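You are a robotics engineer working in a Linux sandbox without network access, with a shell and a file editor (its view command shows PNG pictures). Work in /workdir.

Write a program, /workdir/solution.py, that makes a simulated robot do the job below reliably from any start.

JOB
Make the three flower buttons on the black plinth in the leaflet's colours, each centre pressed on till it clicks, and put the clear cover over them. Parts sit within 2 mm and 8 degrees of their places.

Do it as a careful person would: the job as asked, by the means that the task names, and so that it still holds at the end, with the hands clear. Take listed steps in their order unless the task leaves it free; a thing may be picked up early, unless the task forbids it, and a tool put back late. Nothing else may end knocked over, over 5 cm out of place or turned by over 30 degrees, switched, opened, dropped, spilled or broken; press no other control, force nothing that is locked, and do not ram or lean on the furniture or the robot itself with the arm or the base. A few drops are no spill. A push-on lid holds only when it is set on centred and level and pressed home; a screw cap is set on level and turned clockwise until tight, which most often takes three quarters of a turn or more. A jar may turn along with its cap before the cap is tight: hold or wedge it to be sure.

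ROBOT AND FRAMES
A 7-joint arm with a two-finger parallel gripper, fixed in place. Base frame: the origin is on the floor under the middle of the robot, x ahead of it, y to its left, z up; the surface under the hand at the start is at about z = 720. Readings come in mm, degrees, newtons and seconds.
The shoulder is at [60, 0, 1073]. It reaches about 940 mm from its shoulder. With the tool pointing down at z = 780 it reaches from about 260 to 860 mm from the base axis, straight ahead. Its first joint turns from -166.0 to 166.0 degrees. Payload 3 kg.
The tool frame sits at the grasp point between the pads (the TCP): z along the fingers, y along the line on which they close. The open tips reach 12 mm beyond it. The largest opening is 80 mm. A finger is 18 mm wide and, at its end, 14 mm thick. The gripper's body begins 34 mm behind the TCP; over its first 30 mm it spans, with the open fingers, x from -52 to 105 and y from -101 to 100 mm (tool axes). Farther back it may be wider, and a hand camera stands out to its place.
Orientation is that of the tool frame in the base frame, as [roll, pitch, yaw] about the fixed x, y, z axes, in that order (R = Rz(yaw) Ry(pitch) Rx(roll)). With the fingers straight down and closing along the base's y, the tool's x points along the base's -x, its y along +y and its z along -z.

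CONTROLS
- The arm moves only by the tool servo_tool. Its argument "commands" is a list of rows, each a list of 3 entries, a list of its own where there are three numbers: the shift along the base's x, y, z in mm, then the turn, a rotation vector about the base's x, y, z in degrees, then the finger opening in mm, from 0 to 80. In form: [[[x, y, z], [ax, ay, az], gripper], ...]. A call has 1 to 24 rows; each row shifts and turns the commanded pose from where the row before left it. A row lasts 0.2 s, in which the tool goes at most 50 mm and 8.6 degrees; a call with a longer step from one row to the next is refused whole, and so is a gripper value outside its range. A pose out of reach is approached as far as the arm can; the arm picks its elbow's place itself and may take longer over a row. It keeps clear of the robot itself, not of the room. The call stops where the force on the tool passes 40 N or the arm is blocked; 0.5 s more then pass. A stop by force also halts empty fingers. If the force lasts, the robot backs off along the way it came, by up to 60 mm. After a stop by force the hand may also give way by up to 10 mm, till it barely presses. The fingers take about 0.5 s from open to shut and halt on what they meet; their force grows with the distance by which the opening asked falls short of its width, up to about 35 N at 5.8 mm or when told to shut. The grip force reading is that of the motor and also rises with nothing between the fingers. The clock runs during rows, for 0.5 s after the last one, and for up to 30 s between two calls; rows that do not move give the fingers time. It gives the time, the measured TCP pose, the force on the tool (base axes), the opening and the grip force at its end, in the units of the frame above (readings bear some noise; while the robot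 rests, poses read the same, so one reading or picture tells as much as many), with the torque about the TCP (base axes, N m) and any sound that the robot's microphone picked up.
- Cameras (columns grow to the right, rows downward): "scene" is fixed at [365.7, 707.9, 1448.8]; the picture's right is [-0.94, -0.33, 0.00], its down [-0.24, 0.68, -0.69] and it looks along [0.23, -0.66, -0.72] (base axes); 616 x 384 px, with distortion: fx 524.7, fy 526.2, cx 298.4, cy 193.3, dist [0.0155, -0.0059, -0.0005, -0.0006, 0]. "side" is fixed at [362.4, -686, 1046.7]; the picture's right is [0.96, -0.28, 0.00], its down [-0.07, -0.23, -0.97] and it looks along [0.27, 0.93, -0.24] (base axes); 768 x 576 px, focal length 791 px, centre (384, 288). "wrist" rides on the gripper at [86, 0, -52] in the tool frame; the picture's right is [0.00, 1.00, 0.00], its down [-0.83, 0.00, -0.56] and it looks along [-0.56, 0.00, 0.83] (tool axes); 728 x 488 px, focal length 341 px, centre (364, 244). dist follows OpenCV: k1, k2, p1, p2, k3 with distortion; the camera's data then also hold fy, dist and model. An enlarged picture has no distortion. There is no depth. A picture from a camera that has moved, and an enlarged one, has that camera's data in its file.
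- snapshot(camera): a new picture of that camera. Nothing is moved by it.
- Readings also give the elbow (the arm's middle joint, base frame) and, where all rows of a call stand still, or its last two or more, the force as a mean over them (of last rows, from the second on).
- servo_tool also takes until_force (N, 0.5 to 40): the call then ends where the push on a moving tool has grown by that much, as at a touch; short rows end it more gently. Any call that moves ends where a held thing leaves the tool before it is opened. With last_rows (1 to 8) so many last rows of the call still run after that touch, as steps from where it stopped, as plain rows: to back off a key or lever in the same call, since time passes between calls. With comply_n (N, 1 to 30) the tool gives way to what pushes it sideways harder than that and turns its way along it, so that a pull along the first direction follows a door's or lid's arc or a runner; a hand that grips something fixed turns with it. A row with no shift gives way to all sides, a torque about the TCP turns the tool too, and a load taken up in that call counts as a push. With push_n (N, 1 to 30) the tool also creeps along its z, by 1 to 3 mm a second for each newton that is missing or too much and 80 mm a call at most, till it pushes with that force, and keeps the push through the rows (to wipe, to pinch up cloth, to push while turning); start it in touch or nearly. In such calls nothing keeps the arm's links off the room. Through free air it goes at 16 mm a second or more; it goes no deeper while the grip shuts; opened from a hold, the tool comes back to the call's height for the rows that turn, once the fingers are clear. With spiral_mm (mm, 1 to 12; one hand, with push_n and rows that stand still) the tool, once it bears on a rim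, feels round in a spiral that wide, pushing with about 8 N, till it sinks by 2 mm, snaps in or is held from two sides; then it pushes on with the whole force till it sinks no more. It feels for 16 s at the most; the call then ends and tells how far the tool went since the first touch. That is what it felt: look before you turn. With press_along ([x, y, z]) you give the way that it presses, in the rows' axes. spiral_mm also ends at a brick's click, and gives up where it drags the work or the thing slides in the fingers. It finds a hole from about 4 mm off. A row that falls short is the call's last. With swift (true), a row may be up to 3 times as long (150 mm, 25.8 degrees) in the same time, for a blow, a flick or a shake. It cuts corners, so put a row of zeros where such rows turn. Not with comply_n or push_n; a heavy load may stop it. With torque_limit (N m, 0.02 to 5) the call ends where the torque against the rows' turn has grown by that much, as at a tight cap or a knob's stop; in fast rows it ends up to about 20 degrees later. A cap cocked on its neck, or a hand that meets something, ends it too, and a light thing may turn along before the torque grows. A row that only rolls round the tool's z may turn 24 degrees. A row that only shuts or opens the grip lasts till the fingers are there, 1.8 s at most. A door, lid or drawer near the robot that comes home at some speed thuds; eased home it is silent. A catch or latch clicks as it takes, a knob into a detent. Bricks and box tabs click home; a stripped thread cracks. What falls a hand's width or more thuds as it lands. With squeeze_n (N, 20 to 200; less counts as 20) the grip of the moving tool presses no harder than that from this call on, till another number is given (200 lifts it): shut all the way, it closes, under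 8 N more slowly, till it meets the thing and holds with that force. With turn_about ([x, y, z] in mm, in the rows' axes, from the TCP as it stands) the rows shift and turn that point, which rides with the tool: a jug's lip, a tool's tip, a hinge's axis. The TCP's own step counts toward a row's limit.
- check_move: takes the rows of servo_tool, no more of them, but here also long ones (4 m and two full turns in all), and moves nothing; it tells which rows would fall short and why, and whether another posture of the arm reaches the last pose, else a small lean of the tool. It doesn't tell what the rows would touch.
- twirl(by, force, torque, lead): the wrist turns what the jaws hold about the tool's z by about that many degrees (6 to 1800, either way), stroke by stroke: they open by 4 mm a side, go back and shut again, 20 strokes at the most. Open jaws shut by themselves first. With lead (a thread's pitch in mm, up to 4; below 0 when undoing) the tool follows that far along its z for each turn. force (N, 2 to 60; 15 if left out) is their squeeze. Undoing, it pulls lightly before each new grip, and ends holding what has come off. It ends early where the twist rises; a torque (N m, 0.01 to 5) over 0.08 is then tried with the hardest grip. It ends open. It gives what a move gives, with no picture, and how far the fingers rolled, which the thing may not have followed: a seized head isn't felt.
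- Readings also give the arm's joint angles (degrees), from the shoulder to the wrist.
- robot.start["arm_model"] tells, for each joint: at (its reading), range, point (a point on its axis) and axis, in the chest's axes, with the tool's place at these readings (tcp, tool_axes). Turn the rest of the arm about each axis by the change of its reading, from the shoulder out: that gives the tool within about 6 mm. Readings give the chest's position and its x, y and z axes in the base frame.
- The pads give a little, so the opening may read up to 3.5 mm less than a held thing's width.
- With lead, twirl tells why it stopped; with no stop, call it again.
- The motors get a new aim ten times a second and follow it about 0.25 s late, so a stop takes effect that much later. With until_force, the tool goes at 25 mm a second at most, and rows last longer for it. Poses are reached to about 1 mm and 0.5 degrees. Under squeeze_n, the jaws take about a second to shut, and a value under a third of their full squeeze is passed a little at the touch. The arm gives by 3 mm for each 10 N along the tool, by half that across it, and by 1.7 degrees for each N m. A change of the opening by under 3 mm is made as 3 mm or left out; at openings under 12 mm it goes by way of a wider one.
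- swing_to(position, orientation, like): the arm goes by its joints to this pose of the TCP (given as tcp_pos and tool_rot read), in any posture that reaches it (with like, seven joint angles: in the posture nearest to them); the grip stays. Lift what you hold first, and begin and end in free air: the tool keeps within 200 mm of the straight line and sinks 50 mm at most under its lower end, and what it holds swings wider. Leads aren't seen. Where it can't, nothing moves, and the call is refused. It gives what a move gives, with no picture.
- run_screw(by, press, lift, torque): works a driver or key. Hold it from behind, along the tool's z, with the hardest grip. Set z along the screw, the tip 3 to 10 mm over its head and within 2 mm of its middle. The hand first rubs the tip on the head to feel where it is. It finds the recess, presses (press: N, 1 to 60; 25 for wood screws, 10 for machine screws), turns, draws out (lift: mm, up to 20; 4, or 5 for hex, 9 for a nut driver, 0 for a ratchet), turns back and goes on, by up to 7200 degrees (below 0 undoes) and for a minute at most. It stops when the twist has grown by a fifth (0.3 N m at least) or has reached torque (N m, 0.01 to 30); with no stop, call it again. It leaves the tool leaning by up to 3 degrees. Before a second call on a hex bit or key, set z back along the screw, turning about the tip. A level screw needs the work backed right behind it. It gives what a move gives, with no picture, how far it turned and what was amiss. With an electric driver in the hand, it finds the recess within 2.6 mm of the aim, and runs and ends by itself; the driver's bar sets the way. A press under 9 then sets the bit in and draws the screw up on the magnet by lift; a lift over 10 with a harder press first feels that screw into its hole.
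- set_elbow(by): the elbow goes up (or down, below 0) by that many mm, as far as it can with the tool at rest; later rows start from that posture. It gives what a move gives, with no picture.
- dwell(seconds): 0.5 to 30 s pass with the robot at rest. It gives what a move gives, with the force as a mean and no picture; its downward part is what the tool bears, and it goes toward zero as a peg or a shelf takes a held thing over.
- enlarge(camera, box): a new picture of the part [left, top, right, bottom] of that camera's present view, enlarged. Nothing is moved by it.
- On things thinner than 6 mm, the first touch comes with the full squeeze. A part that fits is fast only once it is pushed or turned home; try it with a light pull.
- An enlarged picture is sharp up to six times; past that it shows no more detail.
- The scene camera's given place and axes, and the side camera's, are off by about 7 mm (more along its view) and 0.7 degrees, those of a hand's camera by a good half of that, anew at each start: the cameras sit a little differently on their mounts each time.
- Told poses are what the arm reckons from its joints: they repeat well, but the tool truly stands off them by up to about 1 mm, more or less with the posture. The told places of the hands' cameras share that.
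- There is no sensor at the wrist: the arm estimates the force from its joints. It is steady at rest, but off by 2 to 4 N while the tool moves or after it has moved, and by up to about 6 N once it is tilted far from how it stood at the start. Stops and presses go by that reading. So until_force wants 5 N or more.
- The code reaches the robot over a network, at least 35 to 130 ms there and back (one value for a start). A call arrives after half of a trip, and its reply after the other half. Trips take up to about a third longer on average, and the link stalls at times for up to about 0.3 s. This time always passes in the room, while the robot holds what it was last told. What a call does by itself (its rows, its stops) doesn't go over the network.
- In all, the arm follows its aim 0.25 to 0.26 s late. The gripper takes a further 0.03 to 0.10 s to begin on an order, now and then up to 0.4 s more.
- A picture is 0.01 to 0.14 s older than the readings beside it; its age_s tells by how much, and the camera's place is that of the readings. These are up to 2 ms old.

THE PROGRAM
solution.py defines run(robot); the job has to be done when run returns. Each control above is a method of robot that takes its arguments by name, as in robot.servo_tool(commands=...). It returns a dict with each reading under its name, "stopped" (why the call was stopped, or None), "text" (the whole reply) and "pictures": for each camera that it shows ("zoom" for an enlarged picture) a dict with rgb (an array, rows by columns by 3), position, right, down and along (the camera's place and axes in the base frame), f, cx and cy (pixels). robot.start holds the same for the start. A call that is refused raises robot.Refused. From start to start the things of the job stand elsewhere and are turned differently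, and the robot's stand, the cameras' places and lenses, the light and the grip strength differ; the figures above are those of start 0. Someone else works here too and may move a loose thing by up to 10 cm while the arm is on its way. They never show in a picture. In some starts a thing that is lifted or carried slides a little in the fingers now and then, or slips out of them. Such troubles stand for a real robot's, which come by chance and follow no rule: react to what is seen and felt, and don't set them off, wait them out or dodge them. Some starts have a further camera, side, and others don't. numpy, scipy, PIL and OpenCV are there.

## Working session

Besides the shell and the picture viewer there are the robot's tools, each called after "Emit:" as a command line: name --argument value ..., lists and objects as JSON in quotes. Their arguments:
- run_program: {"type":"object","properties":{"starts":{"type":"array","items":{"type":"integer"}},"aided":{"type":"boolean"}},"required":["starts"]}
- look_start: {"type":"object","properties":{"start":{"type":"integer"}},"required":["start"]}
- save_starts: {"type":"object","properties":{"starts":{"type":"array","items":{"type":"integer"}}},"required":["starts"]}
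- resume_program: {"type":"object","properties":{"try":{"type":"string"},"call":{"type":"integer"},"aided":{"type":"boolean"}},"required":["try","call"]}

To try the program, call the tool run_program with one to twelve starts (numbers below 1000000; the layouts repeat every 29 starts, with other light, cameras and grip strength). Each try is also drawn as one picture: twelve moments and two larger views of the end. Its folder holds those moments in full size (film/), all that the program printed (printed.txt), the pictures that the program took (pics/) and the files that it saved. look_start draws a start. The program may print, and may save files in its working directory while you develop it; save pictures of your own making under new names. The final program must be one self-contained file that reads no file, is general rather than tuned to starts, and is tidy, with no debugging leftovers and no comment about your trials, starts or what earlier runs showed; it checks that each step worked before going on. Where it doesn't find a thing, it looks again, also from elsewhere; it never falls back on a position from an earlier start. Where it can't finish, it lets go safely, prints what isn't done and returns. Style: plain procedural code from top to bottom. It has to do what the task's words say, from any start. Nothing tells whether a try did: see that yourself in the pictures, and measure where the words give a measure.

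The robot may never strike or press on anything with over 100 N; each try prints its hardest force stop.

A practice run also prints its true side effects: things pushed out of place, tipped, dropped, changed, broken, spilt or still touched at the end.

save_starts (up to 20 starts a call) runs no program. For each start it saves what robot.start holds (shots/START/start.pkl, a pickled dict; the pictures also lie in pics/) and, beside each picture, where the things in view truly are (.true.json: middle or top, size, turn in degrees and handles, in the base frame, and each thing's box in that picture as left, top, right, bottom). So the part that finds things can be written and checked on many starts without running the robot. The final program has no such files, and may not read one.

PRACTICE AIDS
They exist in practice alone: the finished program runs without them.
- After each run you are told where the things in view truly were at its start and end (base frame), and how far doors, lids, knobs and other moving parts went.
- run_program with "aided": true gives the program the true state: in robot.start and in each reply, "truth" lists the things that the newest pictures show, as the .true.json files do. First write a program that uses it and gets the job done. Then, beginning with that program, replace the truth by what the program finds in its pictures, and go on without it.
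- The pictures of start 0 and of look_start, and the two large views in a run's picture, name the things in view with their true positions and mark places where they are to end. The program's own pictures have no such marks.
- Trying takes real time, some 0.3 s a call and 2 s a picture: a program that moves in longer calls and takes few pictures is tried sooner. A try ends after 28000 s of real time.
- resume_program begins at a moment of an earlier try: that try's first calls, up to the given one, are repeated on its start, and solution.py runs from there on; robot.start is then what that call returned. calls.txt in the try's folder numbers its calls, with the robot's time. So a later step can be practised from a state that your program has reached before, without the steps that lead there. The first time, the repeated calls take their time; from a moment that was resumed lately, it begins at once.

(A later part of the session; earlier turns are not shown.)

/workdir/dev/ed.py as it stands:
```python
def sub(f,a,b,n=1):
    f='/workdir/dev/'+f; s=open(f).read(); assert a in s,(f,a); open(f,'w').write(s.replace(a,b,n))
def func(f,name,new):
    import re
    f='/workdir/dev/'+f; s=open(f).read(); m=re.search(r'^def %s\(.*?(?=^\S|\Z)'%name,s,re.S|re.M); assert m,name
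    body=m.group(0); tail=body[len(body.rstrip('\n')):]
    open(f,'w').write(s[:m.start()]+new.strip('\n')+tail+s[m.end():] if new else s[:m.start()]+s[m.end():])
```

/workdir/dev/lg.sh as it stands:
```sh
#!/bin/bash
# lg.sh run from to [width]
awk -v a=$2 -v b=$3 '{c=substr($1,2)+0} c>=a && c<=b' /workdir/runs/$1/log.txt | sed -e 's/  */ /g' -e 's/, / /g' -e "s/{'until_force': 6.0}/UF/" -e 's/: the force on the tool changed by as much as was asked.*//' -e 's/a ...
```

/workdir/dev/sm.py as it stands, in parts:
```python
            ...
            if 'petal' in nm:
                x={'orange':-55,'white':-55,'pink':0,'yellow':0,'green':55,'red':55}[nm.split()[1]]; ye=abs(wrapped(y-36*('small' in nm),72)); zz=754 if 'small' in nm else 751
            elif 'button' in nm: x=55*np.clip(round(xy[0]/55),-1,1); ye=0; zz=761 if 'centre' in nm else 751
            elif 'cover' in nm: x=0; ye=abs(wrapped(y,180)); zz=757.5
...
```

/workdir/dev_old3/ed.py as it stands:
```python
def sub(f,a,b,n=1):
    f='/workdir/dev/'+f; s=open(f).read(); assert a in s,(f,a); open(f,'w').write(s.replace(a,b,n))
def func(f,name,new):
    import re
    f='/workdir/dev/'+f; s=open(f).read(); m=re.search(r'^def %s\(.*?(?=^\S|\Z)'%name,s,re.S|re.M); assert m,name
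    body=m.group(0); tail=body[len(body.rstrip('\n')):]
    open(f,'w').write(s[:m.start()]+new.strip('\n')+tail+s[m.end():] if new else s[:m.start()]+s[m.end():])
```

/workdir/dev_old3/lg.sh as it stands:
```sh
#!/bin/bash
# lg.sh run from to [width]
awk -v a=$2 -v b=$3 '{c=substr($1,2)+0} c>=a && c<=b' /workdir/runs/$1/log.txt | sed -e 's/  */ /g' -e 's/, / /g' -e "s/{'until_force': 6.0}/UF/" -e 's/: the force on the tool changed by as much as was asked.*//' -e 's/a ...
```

Emit:
run_program --starts '[58,60,61,64,67]' --aided true

```text
start 58: the program ran to its end; ended at 546 s after 419 calls; force stops 0; side effects: none; picture: runs/037_start58/film.png
truly, at the start (base frame, mm): sample plinth middle [544.0, 162.0, 733.0], turned 0.0 degrees; button back middle [706.0, 70.0, 730.0], turned -160.0 degrees; large orange petal ring middle [599.0, 338.0, 742.0], turned -87.0 degrees; small white petal ring middle [678.0, 273.0, 742.0], turned -56.0 degrees; button back middle [639.0, 46.0, 730.0], turned 107.0 degrees; large pink petal ring middle [674.0, 342.0, 742.0], turned -70.0 degrees; small yellow petal ring middle [528.0, 265.0, 742.0], turned -39.0 degrees; button back middle [745.0, -133.0, 730.0], turned -66.0 degrees; large green petal ring middle [524.0, 334.0, 742.0], turned -53.0 degrees; small red petal ring middle [603.0, 269.0, 742.0], turned -22.0 degrees; clear cover middle [774.0, 108.0, 737.0], turned -86.0 degrees; button centre middle [782.0, -64.0, 725.0], turned -152.0 degrees; button centre middle [671.0, -112.0, 725.0], turned -86.0 degrees; button centre middle [825.0, -109.0, 725.0], turned -112.0 degrees; green sieve middle [580.0, -207.0, 734.0], turned -81.0 degrees; orange sieve middle [580.0, -327.0,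 734.0], turned -96.0 degrees
truly, at the end (base frame, mm): sample plinth middle [544.0, 162.0, 733.0], turned 0.0 degrees; button back middle [544.0, 162.0, 751.0], turned -149.0 degrees; large orange petal ring middle [490.0, 161.0, 751.0], turned -72.0 degrees; small white petal ring middle [489.0, 161.0, 754.0], turned -108.0 degrees; button back middle [489.0, 162.0, 751.0], turned 117.0 degrees; large pink petal ring middle [545.0, 161.0, 751.0], turned -69.0 degrees; small yellow petal ring middle [545.0, 161.0, 754.0], turned -33.0 degrees; button back middle [599.0, 162.0, 751.0], turned -29.0 degrees; large green petal ring middle [600.0, 161.0, 751.0], turned -74.0 degrees; small red petal ring middle [600.0, 161.0, 754.0], turned -38.0 degrees; clear cover middle [545.0, 162.0, 757.0], turned -180.0 degrees; button centre middle [544.0, 162.0, 761.0], turned -144.0 degrees; button centre middle [599.0, 162.0, 761.0], turned -67.0 degrees; button centre middle [489.0, 162.0, 761.0], turned -154.0 degrees; peg board middle [600.0, 305.0, 733.0], turned -87.0 degrees; parts rail middle [665.0, -45.0, 729.0], turned 0.0 degrees

start 60: the program ran to its end; ended at 491 s after 360 calls; force stops 0; side effects: none; picture: runs/037_start60/film.png
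truly, at the start (base frame, mm): sample plinth middle [761.0, 124.0, 733.0], turned -4.0 degrees; button back middle [561.0, -46.0, 730.0], turned 47.0 degrees; large orange petal ring middle [709.0, 417.0, 742.0], turned -68.0 degrees; small white petal ring middle [805.0, 380.0, 742.0], turned -37.0 degrees; button back middle [765.0, 238.0, 730.0], turned 143.0 degrees; large pink petal ring middle [779.0, 445.0, 742.0], turned -51.0 degrees; small yellow petal ring middle [666.0, 325.0, 742.0], turned -20.0 degrees; button back middle [805.0, -1.0, 730.0], turned 38.0 degrees; large green petal ring middle [640.0, 389.0, 742.0], turned -34.0 degrees; small red petal ring middle [735.0, 353.0, 742.0], turned -3.0 degrees; clear cover middle [583.0, 148.0, 737.0], turned -93.0 degrees; button centre middle [719.0, 215.0, 725.0], turned 105.0 degrees; button centre middle [863.0, 42.0, 725.0], turned -18.0 degrees; button centre middle [824.0, 199.0, 725.0], turned -25.0 degrees
truly, at the end (base frame, mm): sample plinth middle [761.0, 124.0, 733.0], turned -4.0 degrees; button back middle [815.0, 121.0, 751.0], turned 58.0 degrees; large orange petal ring middle [706.0, 126.0, 751.0], turned -75.0 degrees; small white petal ring middle [706.0, 126.0, 754.0], turned -108.0 degrees; button back middle [761.0, 124.0, 751.0], turned 138.0 degrees; large pink petal ring middle [761.0, 123.0, 751.0], turned -76.0 degrees; small yellow petal ring middle [762.0, 124.0, 754.0], turned -40.0 degrees; button back middle [706.0, 127.0, 751.0], turned 132.0 degrees; large green petal ring middle [815.0, 119.0, 751.0], turned -76.0 degrees; small red petal ring middle [816.0, 120.0, 754.0], turned -40.0 degrees; clear cover middle [761.0, 124.0, 757.0], turned 176.0 degrees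; button centre middle [815.0, 121.0, 761.0], turned 71.0 degrees; button centre middle [706.0, 127.0, 761.0], turned -12.0 degrees; button centre middle [761.0, 124.0, 761.0], turned -29.0 degrees; parts rail middle [739.0, 32.0, 729.0], turned 2.0 degrees; green sieve middle [630.0, -157.0, 734.0], turned -81.0 degrees

start 61: the program ran to its end; ended at 775 s after 516 calls; force stops 0; side effects: none; picture: runs/037_start61/film.png
truly, at the start (base frame, mm): sample plinth middle [698.0, 102.0, 733.0], turned -91.0 degrees; button back middle [697.0, -130.0, 730.0], turned 171.0 degrees; large orange petal ring middle [715.0, 322.0, 742.0], turned -87.0 degrees; small white petal ring middle [794.0, 257.0, 742.0], turned -56.0 degrees; button back middle [595.0, 30.0, 730.0], turned -75.0 degrees; large pink petal ring middle [790.0, 326.0, 742.0], turned -70.0 degrees; small yellow petal ring middle [645.0, 248.0, 742.0], turned -39.0 degrees; button back middle [591.0, -21.0, 730.0], turned -40.0 degrees; large green petal ring middle [641.0, 318.0, 742.0], turned -53.0 degrees; small red petal ring middle [720.0, 253.0, 742.0], turned -22.0 degrees; clear cover middle [806.0, 85.0, 737.0], turned -95.0 degrees; button centre middle [474.0, 92.0, 725.0], turned 80.0 degrees; button centre middle [550.0, 34.0, 725.0], turned 68.0 degrees; button centre middle [694.0, -112.0, 725.0], turned -66.0 degrees; peg board middle [717.0, 289.0, 733.0], turned -87.0 degrees
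truly, at the end (base frame, mm): sample plinth middle [698.0, 102.0, 733.0], turned -91.0 degrees; button back middle [697.0, 47.0, 751.0], turned -98.0 degrees; large orange petal ring middle [698.0, 155.0, 751.0], turned -90.0 degrees; small white petal ring middle [698.0, 156.0, 754.0], turned -126.0 degrees; button back middle [698.0, 102.0, 751.0], turned -62.0 degrees; large pink petal ring middle [699.0, 101.0, 751.0], turned -18.0 degrees; small yellow petal ring middle [699.0, 102.0, 754.0], turned 18.0 degrees; button back middle [698.0, 157.0, 751.0], turned -27.0 degrees; large green petal ring middle [698.0, 46.0, 751.0], turned -17.0 degrees; small red petal ring middle [698.0, 47.0, 754.0], turned 19.0 degrees; clear cover middle [698.0, 101.0, 757.0], turned -91.0 degrees; button centre middle [698.0, 102.0, 761.0], turned 77.0 degrees; button centre middle [697.0, 47.0, 761.0], turned 67.0 degrees; button centre middle [698.0, 157.0, 761.0], turned 17.0 degrees; parts rail middle [715.0, -45.0, 729.0], turned 0.0 degrees; green sieve middle [630.0, -207.0, 734.0], turned -81.0 degrees

start 64: the program ran to its end; ended at 503 s after 378 calls; force stops 0; side effects: none; picture: runs/037_start64/film.png
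truly, at the start (base frame, mm): sample plinth middle [198.0, 572.0, 733.0], turned 89.0 degrees; button back middle [443.0, 573.0, 730.0], turned 77.0 degrees; large orange petal ring middle [-32.0, 650.0, 742.0], turned 24.0 degrees; small white petal ring middle [0.0, 748.0, 742.0], turned 55.0 degrees; button back middle [408.0, 776.0, 730.0], turned -165.0 degrees; large pink petal ring middle [-63.0, 719.0, 742.0], turned 41.0 degrees; small yellow petal ring middle [61.0, 611.0, 742.0], turned 72.0 degrees; button back middle [333.0, 580.0, 730.0], turned -17.0 degrees; large green petal ring middle [-2.0, 583.0, 742.0], turned 58.0 degrees; small red petal ring middle [30.0, 679.0, 742.0], turned 89.0 degrees; clear cover middle [202.0, 773.0, 737.0], turned 5.0 degrees; button centre middle [282.0, 558.0, 725.0], turned -145.0 degrees; button centre middle [283.0, 451.0, 725.0], turned -37.0 degrees; button centre middle [350.0, 678.0, 725.0], turned 15.0 degrees; parts rail middle [395.0, 665.0, 729.0], turned 90.0 degrees; green sieve middle [557.0, 580.0, 734.0], turned 9.0 degrees
truly, at the end (base frame, mm): sample plinth middle [197.0, 572.0, 733.0], turned 89.0 degrees; button back middle [197.0, 573.0, 751.0], turned 96.0 degrees; large orange petal ring middle [197.0, 518.0, 751.0], turned 16.0 degrees; small white petal ring middle [197.0, 518.0, 754.0], turned 52.0 degrees; button back middle [198.0, 627.0, 751.0], turned 27.0 degrees; large pink petal ring middle [199.0, 574.0, 751.0], turned 17.0 degrees; small yellow petal ring middle [198.0, 574.0, 754.0], turned 53.0 degrees; button back middle [196.0, 518.0, 751.0], turned -11.0 degrees; large green petal ring middle [198.0, 629.0, 751.0], turned 90.0 degrees; small red petal ring middle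 [197.0, 628.0, 754.0], turned 126.0 degrees; clear cover middle [198.0, 573.0, 757.0], turned 88.0 degrees; button centre middle [198.0, 628.0, 761.0], turned -121.0 degrees; button centre middle [197.0, 573.0, 761.0], turned -37.0 degrees; button centre middle [196.0, 518.0, 761.0], turned 73.0 degrees; peg board middle [-2.0, 664.0, 733.0], turned 24.0 degrees; parts rail middle [395.0, 665.0, 729.0], turned 90.0 degrees

start 67: the program ran to its end; ended at 452 s after 358 calls; force stops 0; side effects: none; picture: runs/037_start67/film.png
truly, at the start (base frame, mm): sample plinth middle [510.0, 114.0, 733.0], turned 170.0 degrees; button back middle [595.0, -91.0, 730.0], turned -7.0 degrees; large orange petal ring middle [555.0, 360.0, 742.0], turned -53.0 degrees; small white petal ring middle [657.0, 349.0, 742.0], turned -22.0 degrees; button back middle [760.0, -118.0, 730.0], turned -95.0 degrees; large pink petal ring middle [615.0, 405.0, 742.0], turned -36.0 degrees; small yellow petal ring middle [537.0, 260.0, 742.0], turned -5.0 degrees; button back middle [530.0, -41.0, 730.0], turned -30.0 degrees; large green petal ring middle [495.0, 316.0, 742.0], turned -19.0 degrees; small red petal ring middle [597.0, 305.0, 742.0], turned 12.0 degrees; clear cover middle [777.0, 167.0, 737.0], turned -90.0 degrees; button centre middle [664.0, 52.0, 725.0], turned -150.0 degrees; button centre middle [715.0, 7.0, 725.0], turned 146.0 degrees; button centre middle [806.0, -16.0, 725.0], turned 19.0 degrees; green sieve middle [580.0, -207.0, 734.0], turned -81.0 degrees; parts rail middle [665.0, -45.0, 729.0], turned 0.0 degrees
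truly, at the end (base frame, mm): sample plinth middle [510.0, 114.0, 733.0], turned 170.0 degrees; button back middle [565.0, 105.0, 751.0], turned 77.0 degrees; large orange petal ring middle [566.0, 104.0, 751.0], turned -47.0 degrees; small white petal ring middle [565.0, 104.0, 754.0], turned -83.0 degrees; button back middle [456.0, 124.0, 751.0], turned -68.0 degrees; large pink petal ring middle [512.0, 113.0, 751.0], turned -48.0 degrees; small yellow petal ring middle [512.0, 114.0, 754.0], turned -9.0 degrees; button back middle [511.0, 114.0, 751.0], turned -14.0 degrees; large green petal ring middle [457.0, 123.0, 751.0], turned -45.0 degrees; small red petal ring middle [458.0, 124.0, 754.0], turned -8.0 degrees; clear cover middle [510.0, 115.0, 757.0], turned 170.0 degrees; button centre middle [456.0, 124.0, 761.0], turned -138.0 degrees; button centre middle [565.0, 105.0, 761.0], turned 91.0 degrees; button centre middle [511.0, 114.0, 761.0], turned 35.0 degrees; peg board middle [575.0, 333.0, 733.0], turned -53.0 degrees; parts rail middle [665.0, -45.0, 729.0], turned 0.0 degrees
```

```bash
cd /workdir/dev && python3 sm.py 037 | cut -c1-420
```

```text
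037_start58 L0 done 13 cpu 60 t546 snaps3 OK13 y3 | 350:draw 354:pick-cover 362:SLIP 364:place-cover 377:S+
037_start60 L2 done 13 cpu 62 t491 snaps3 OK13 y4 | 145:pick-small 159:S+
037_start61 L3 done 13 cpu 137 t775 snaps3 OK13 y2 | 59:INSP-back 73:surv 75:INSP-back 102:S- 117:surv 119:INSP-back 146:S- 161:surv 200:ins-large 209:ins-large 263:ins-large 339:ins-small 350:ins-small 450:ins-centre
037_start64 L6 done 13 cpu 66 t503 snaps4 BAD large pink(2,-2,0 y0 t0) +0 | 42:pick-back 45:INSP-back 59:surv 274:pop 275:place-centre 288:S+ 300:FINISH+
037_start67 L9 done 13 cpu 44 t452 snaps3 OK13 y2 | 320:draw 324:pick-cover
```

```bash
cd /workdir/dev && python3 - <<'E'
exec(open('ed.py').read())
sub('sm.py',"zz=754 if 'small' in nm else 751\n","zz=754 if 'small' in nm else 751; xy=xy-(0.85 if 'small' in nm else 1.18)*np.array([np.cos(np.radians(y)),np.sin(np.radians(y))])\n")
E
python3 sm.py 037 036_start59| cut -c1-80; ./lg.sh 037_start61 188 222 170 | grep -v "\] s[0-9]* g"; grep mount ../runs/03[67]_start61/log.txt;  ./lg.sh 037_start61 55 165 170 | grep -v "\] s[0-9]* g" | grep "looks_right\|NOTE\|SURVEY" | cut -c1-140 | head -30
```

```text
037_start58 L0 done 13 cpu 60 t546 snaps3 OK13 y3 | 350:draw 354:pick-cover 362:
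037_start60 L2 done 13 cpu 62 t491 snaps3 OK13 y4 | 145:pick-small 159:S+
037_start61 L3 done 13 cpu 137 t775 snaps3 OK13 y2 | 59:INSP-back 73:surv 75:INS
037_start64 L6 done 13 cpu 66 t503 snaps4 OK13 y1 | 42:pick-back 45:INSP-back 59
037_start67 L9 done 13 cpu 44 t452 snaps3 OK13 y2 | 320:draw 324:pick-cover
036_start59 L1 done 13 cpu 45 t442 snaps3 OK13 y1 | 308:draw 312:pick-cover
[188 409s] s10 UF g50 [713.5 326.2 751.9] [179.9 -0.2 -140.9] F [-2.3 -1.1 1.4] o 49.8 J [17 59 13 76 -16 47 -5]
[189 411s] PICK large orange [ 0.11 -1.15 8.99] yaw 162.0 tilt 180.0
[193 415s] see_plinth seats 0.90 [696.62 102.69 748.64] yaw -90.6 tilt 0.0 | tool [ 32.56 -44.93 45.48] yaw -53.9 tilt 180.0 pic 193
[194 415s] see_seat post 0.97 [697.21 157.24 751.63] yaw -90.6 tilt 0.0 | tool [ 0.61 -0.84 42.6 ] yaw -53.9 tilt 180.0 pic 194
[195 415s] see_held large 0.98 [-0.8 -1.18 8.97] yaw 162.1 tilt 179.0 | tool [-0.8 -1.18 8.97] yaw 162.1 tilt 179.0 pic 195
[195 415s] HELD large [-0.34 -1.21 8.68] yaw 162.0 tilt 179.0
[199 420s] s10 UF g0 [696.0 158.0 771.1] [-178.9 0.7 -144.6] F [1.2 -0.9 0.3] o 38.4 J [2 44 12 101 -17 35 -11] !! stopped in row 5
[200 423s] s13 {'until_force': 12.0} g0 [696.8 157.7 771.0] [-178.8 0.6 -144.7] F [-0.1 -1.4 2.1] o 38.4 J [2 45 12 101 -17 35 -11] !! stopped in row 11
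[200 423s] INSERT large False off [ 0.75 -0.42 9.22] F [-0.1 -1.4 2.1]
[203 426s] see_plinth seats 0.87 [697.13 102.55 748.65] yaw -90.7 tilt 0.0 | tool [ 31.41 -45.63 44.94] yaw -54.0 tilt 179.0 pic 203
[204 426s] see_seat post 0.96 [697.66 157.32 751.63] yaw -90.7 tilt 0.0 | tool [-0.7 -1.32 41.19] yaw -54.0 tilt 179.0 pic 204
[205 426s] see_held large 0.98 [-0.78 -1.17 8.97] yaw 162.1 tilt 179.0 | tool [-0.78 -1.17 8.97] yaw 162.1 tilt 179.0 pic 205
[205 426s] HELD large [-0.32 -1.22 8.67] yaw 162.1 tilt 179.0
[208 431s] s10 UF g0 [696.9 158.2 771.1] [-178.9 -0.1 -144.2] F [-0.5 -2.5 0.0] o 38.4 J [2 45 12 101 -16 36 -11] !! stopped in row 4
[209 434s] s13 {'until_force': 12.0} g0 [697.3 158.1 771.0] [-178.7 0.5 -144.5] F [-1.2 -1.6 1.9] o 38.4 J [2 45 12 101 -16 35 -11] !! stopped in row 11
[209 434s] INSERT large False off [ 0.78 -0.14 9.23] F [-1.2 -1.6 1.9]
[212 437s] see_plinth seats 0.93 [697.32 102.66 748.59] yaw -90.9 tilt 0.0 | tool [ 32.49 -45.48 45.35] yaw -53.6 tilt 179.0 pic 212
[213 437s] see_seat post 0.97 [698.25 157.33 751.58] yaw -90.9 tilt 0.0 | tool [-0.02 -1.59 41.45] yaw -53.6 tilt 179.0 pic 213
[214 437s] see_held large 0.98 [-0.79 -1.18 8.96] yaw 162.1 tilt 179.0 | tool [-0.79 -1.18 8.96] yaw 162.1 tilt 179.0 pic 214
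[214 437s] HELD large [-0.32 -1.22 8.66] yaw 162.1 tilt 179.0
[218 443s] s10 UF g0 [697.6 158.5 770.9] [-178.9 0.0 -144.5] F [0.2 -0.5 -2.1] o 38.4 J [3 45 12 100 -16 36 -11] !! stopped in row 6
[219 446s] s13 {'until_force': 12.0} g0 [697.6 158.1 761.7] [-178.9 0.0 -145.0] F [1.3 -0.2 -0.5] o 38.4 J [3 46 12 100 -16 35 -10]
[219 446s] INSERT large True off [ 0.4 -0.18 -0.02] F [ 1.3 -0.2 -0.5]
[222 449s] sits_right large 0.98 [697.15 156.69 753.03] yaw -91.1 tilt 0.9 | tool [ 0.41 -0.41 40.71] yaw -53.9 tilt 178.8 pic 222
[222 449s] PLACE large orange 0 True
../runs/036_start61/log.txt:[13 17s] mount [-2.89 -2.82  5.31 -0.24  0.15 -0.2 ] score 0.88
../runs/037_start61/log.txt:[13 17s] mount [-2.73 -2.77  5.26 -0.22  0.14 -0.12] score 0.88
[59 98s] looks_right back 0.21 [ 841.1 -330.83 728.8 ] yaw -96.5 tilt 38.4 | tool [-57.67 -7.94 85.38] yaw -104.3 tilt 141.9 pic 59
[59 98s] NOTE INSP-back
[73 118s] SURVEY plinth [697.07 101.97 748.72] yaw -90.7 tilt 0.0 True [('b' 607 291) ('lo' 714 324) ('lp' 790 329) ('lg' 640 320) ('sw' 794
[75 136s] looks_right back 0.07 [612.6 297.72 728.79] yaw -112.6 tilt 39.5 | tool [41.74 2.73 84.76] yaw -41.6 tilt 140.5 pic 75
[75 136s] NOTE INSP-back
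[88 171s] looks_right back 0.38 [639.96 252.57 741.06] yaw 9.0 tilt 37.7 | tool [27.47 -1.59 76.65] yaw 132.1 tilt 142.6 pic 84
[88 171s] looks_right back 0.26 [639.86 251.94 741.06] yaw 9.0 tilt 37.8 | tool [21.31 8.73 75.24] yaw -128.0 tilt 142.2 pic 86
[88 171s] looks_right back 0.35 [639.8 252.62 741.07] yaw 9.0 tilt 37.7 | tool [13.27 -1.02 75.42] yaw -27.8 tilt 142.3 pic 88
[95 191s] looks_right back 0.27 [635.71 255.29 729.67] yaw 5.3 tilt 38.5 | tool [21.44 3.48 78.58] yaw 136.4 tilt 141.5 pic 91
[95 191s] looks_right back 0.21 [634.64 253.77 729.67] yaw 5.3 tilt 38.1 | tool [19.07 -1.95 79.56] yaw -123.9 tilt 142.0 pic 93
[95 191s] looks_right back 0.36 [635.45 255.07 729.67] yaw 5.3 tilt 38.1 | tool [22.47 -3.08 80.04] yaw -23.3 tilt 141.7 pic 95
[102 210s] looks_right back 0.32 [628.52 323.86 736.05] yaw 8.1 tilt 38.0 | tool [33.24 6.93 84.36] yaw 138.0 tilt 142.0 pic 98
[102 210s] looks_right back 0.30 [629.26 323.55 736.05] yaw 8.1 tilt 37.9 | tool [12.06 10.3 84.3 ] yaw -122.0 tilt 141.8 pic 100
[102 210s] looks_right back 0.14 [627.54 324.81 736.05] yaw 8.1 tilt 37.9 | tool [ 9.05 -12.48 84.52] yaw -22.3 tilt 142.0 pic 102
[102 210s] NOTE SEARCH- back [607. 291. 729.] yaw 0.0 tilt 0.0 TRUE [([699.0 157.0 751.0] -28.0 0)]
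[117 239s] SURVEY plinth [697.07 101.97 748.72] yaw -90.7 tilt 0.0 True [('b' 607 302) ('lo' 714 325) ('lp' 789 329) ('lg' 639 321) ('sw' 79
[119 256s] looks_right back 0.08 [612.74 296.26 728.93] yaw -116.3 tilt 38.8 | tool [47.81 -8.77 85.1 ] yaw -37.2 tilt 141.2 pic 119
[119 256s] NOTE INSP-back
[132 291s] looks_right back 0.30 [646.88 250.06 736.78] yaw -3.5 tilt 23.0 | tool [11.05 6.03 72.64] yaw 145.3 tilt 156.7 pic 128
[132 291s] looks_right back 0.34 [647.14 249.76 736.78] yaw -3.5 tilt 22.7 | tool [ 15.62 -12.28 73.31] yaw -115.1 tilt 156.8 pic 130
[132 291s] looks_right back 0.41 [646.26 250.18 736.78] yaw -3.5 tilt 22.9 | tool [30.89 -3.14 74.26] yaw -14.9 tilt 157.0 pic 132
[139 310s] looks_right back 0.26 [630.22 329.81 733.11] yaw 9.6 tilt 38.7 | tool [ 6.64 -9.37 74.58] yaw 139.6 tilt 141.0 pic 135
[139 310s] looks_right back 0.28 [631.25 330.99 733.12] yaw 9.5 tilt 38.1 | tool [ 30.28 -14.12 75.96] yaw -120.4 tilt 141.8 pic 137
[139 310s] looks_right back 0.21 [629.78 331.52 733.12] yaw 9.5 tilt 38.0 | tool [29.07 10.75 76.34] yaw -20.7 tilt 141.9 pic 139
[146 331s] looks_right back 0.41 [639.63 252.47 740.59] yaw 9.1 tilt 37.6 | tool [28.41 -2.43 77.25] yaw 131.8 tilt 142.3 pic 142
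[146 331s] looks_right back 0.27 [639.93 252.06 740.59] yaw 9.1 tilt 37.9 | tool [20.16 7.57 75.51] yaw -128.3 tilt 141.9 pic 144
[146 331s] looks_right back 0.34 [639.14 252.71 740.59] yaw 9.2 tilt 37.8 | tool [11.05 -2.12 75.94] yaw -28.4 tilt 142.2 pic 146
[146 331s] NOTE SEARCH- back [607. 302. 729.] yaw 0.0 tilt 0.0 TRUE [([699.0 157.0 751.0] -28.0 0)]
[161 358s] SURVEY plinth [697.07 101.97 748.72] yaw -90.7 tilt 0.0 True [('b' 697 -130) ('lo' 714 325) ('lp' 790 329) ('lg' 639 320) ('sw' 7
[163 376s] looks_right back 0.86 [ 696.53 -128.68 729.64] yaw -99.3 tilt 37.4 | tool [50.2 1.81 84.31] yaw -90.8 tilt 142.5 pic 163
```

```bash
cd /workdir; ls dev; wc -l dev/p*.py
```

```text
aided.py
bak36
base.py
build.sh
c1.py
cal1.py
cal2.py
cams.py
cols.pkl
crop.py
d1.py
d2.py
d3.py
d4.py
d5.py
debug.py
ds.py
e.py
e1.py
e2.py
ed.py
ev1.py
f1.py
f2.py
f3.py
f4.py
f5.py
f6.py
f7.py
f8.py
feat_back.npy
feat_centre.npy
g1.py
g10.py
g2.py
g3.py
g4.py
g5.py
g6.py
g7.py
g8.py
g9.py
gather.py
h1.py
i1.py
i2.py
i3.py
i4.py
i5.py
k1.py
k10.py
k11.py
k12.py
k13.py
k13b.py
k14.py
k15.py
k16.py
k17.py
k18.py
k2.py
k3.py
k4.py
k5.py
k6.py
k7.py
k8.py
k9.py
lf1.py
lf2.py
lg.sh
m.png
m2.png
m3.png
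m4.png
maps
meas1.py
meas2.py
mont.py
mounts.pkl
o1.py
off.py
p1_geom.py
p2_vision.py
p3_motion.py
p4_find.py
p5_job.py
s1.py
sm.py
st1.py
st2.py
st3.py
summ.py
summ2.py
t1.py
t2.py
t3.py
t4.py
t5.py
tile.py
util.py
x.py
x_drop.py
x_flip.py
x_noise.py
  172 dev/p1_geom.py
  437 dev/p2_vision.py
  238 dev/p3_motion.py
  370 dev/p4_find.py
  595 dev/p5_job.py
 1812 total
```

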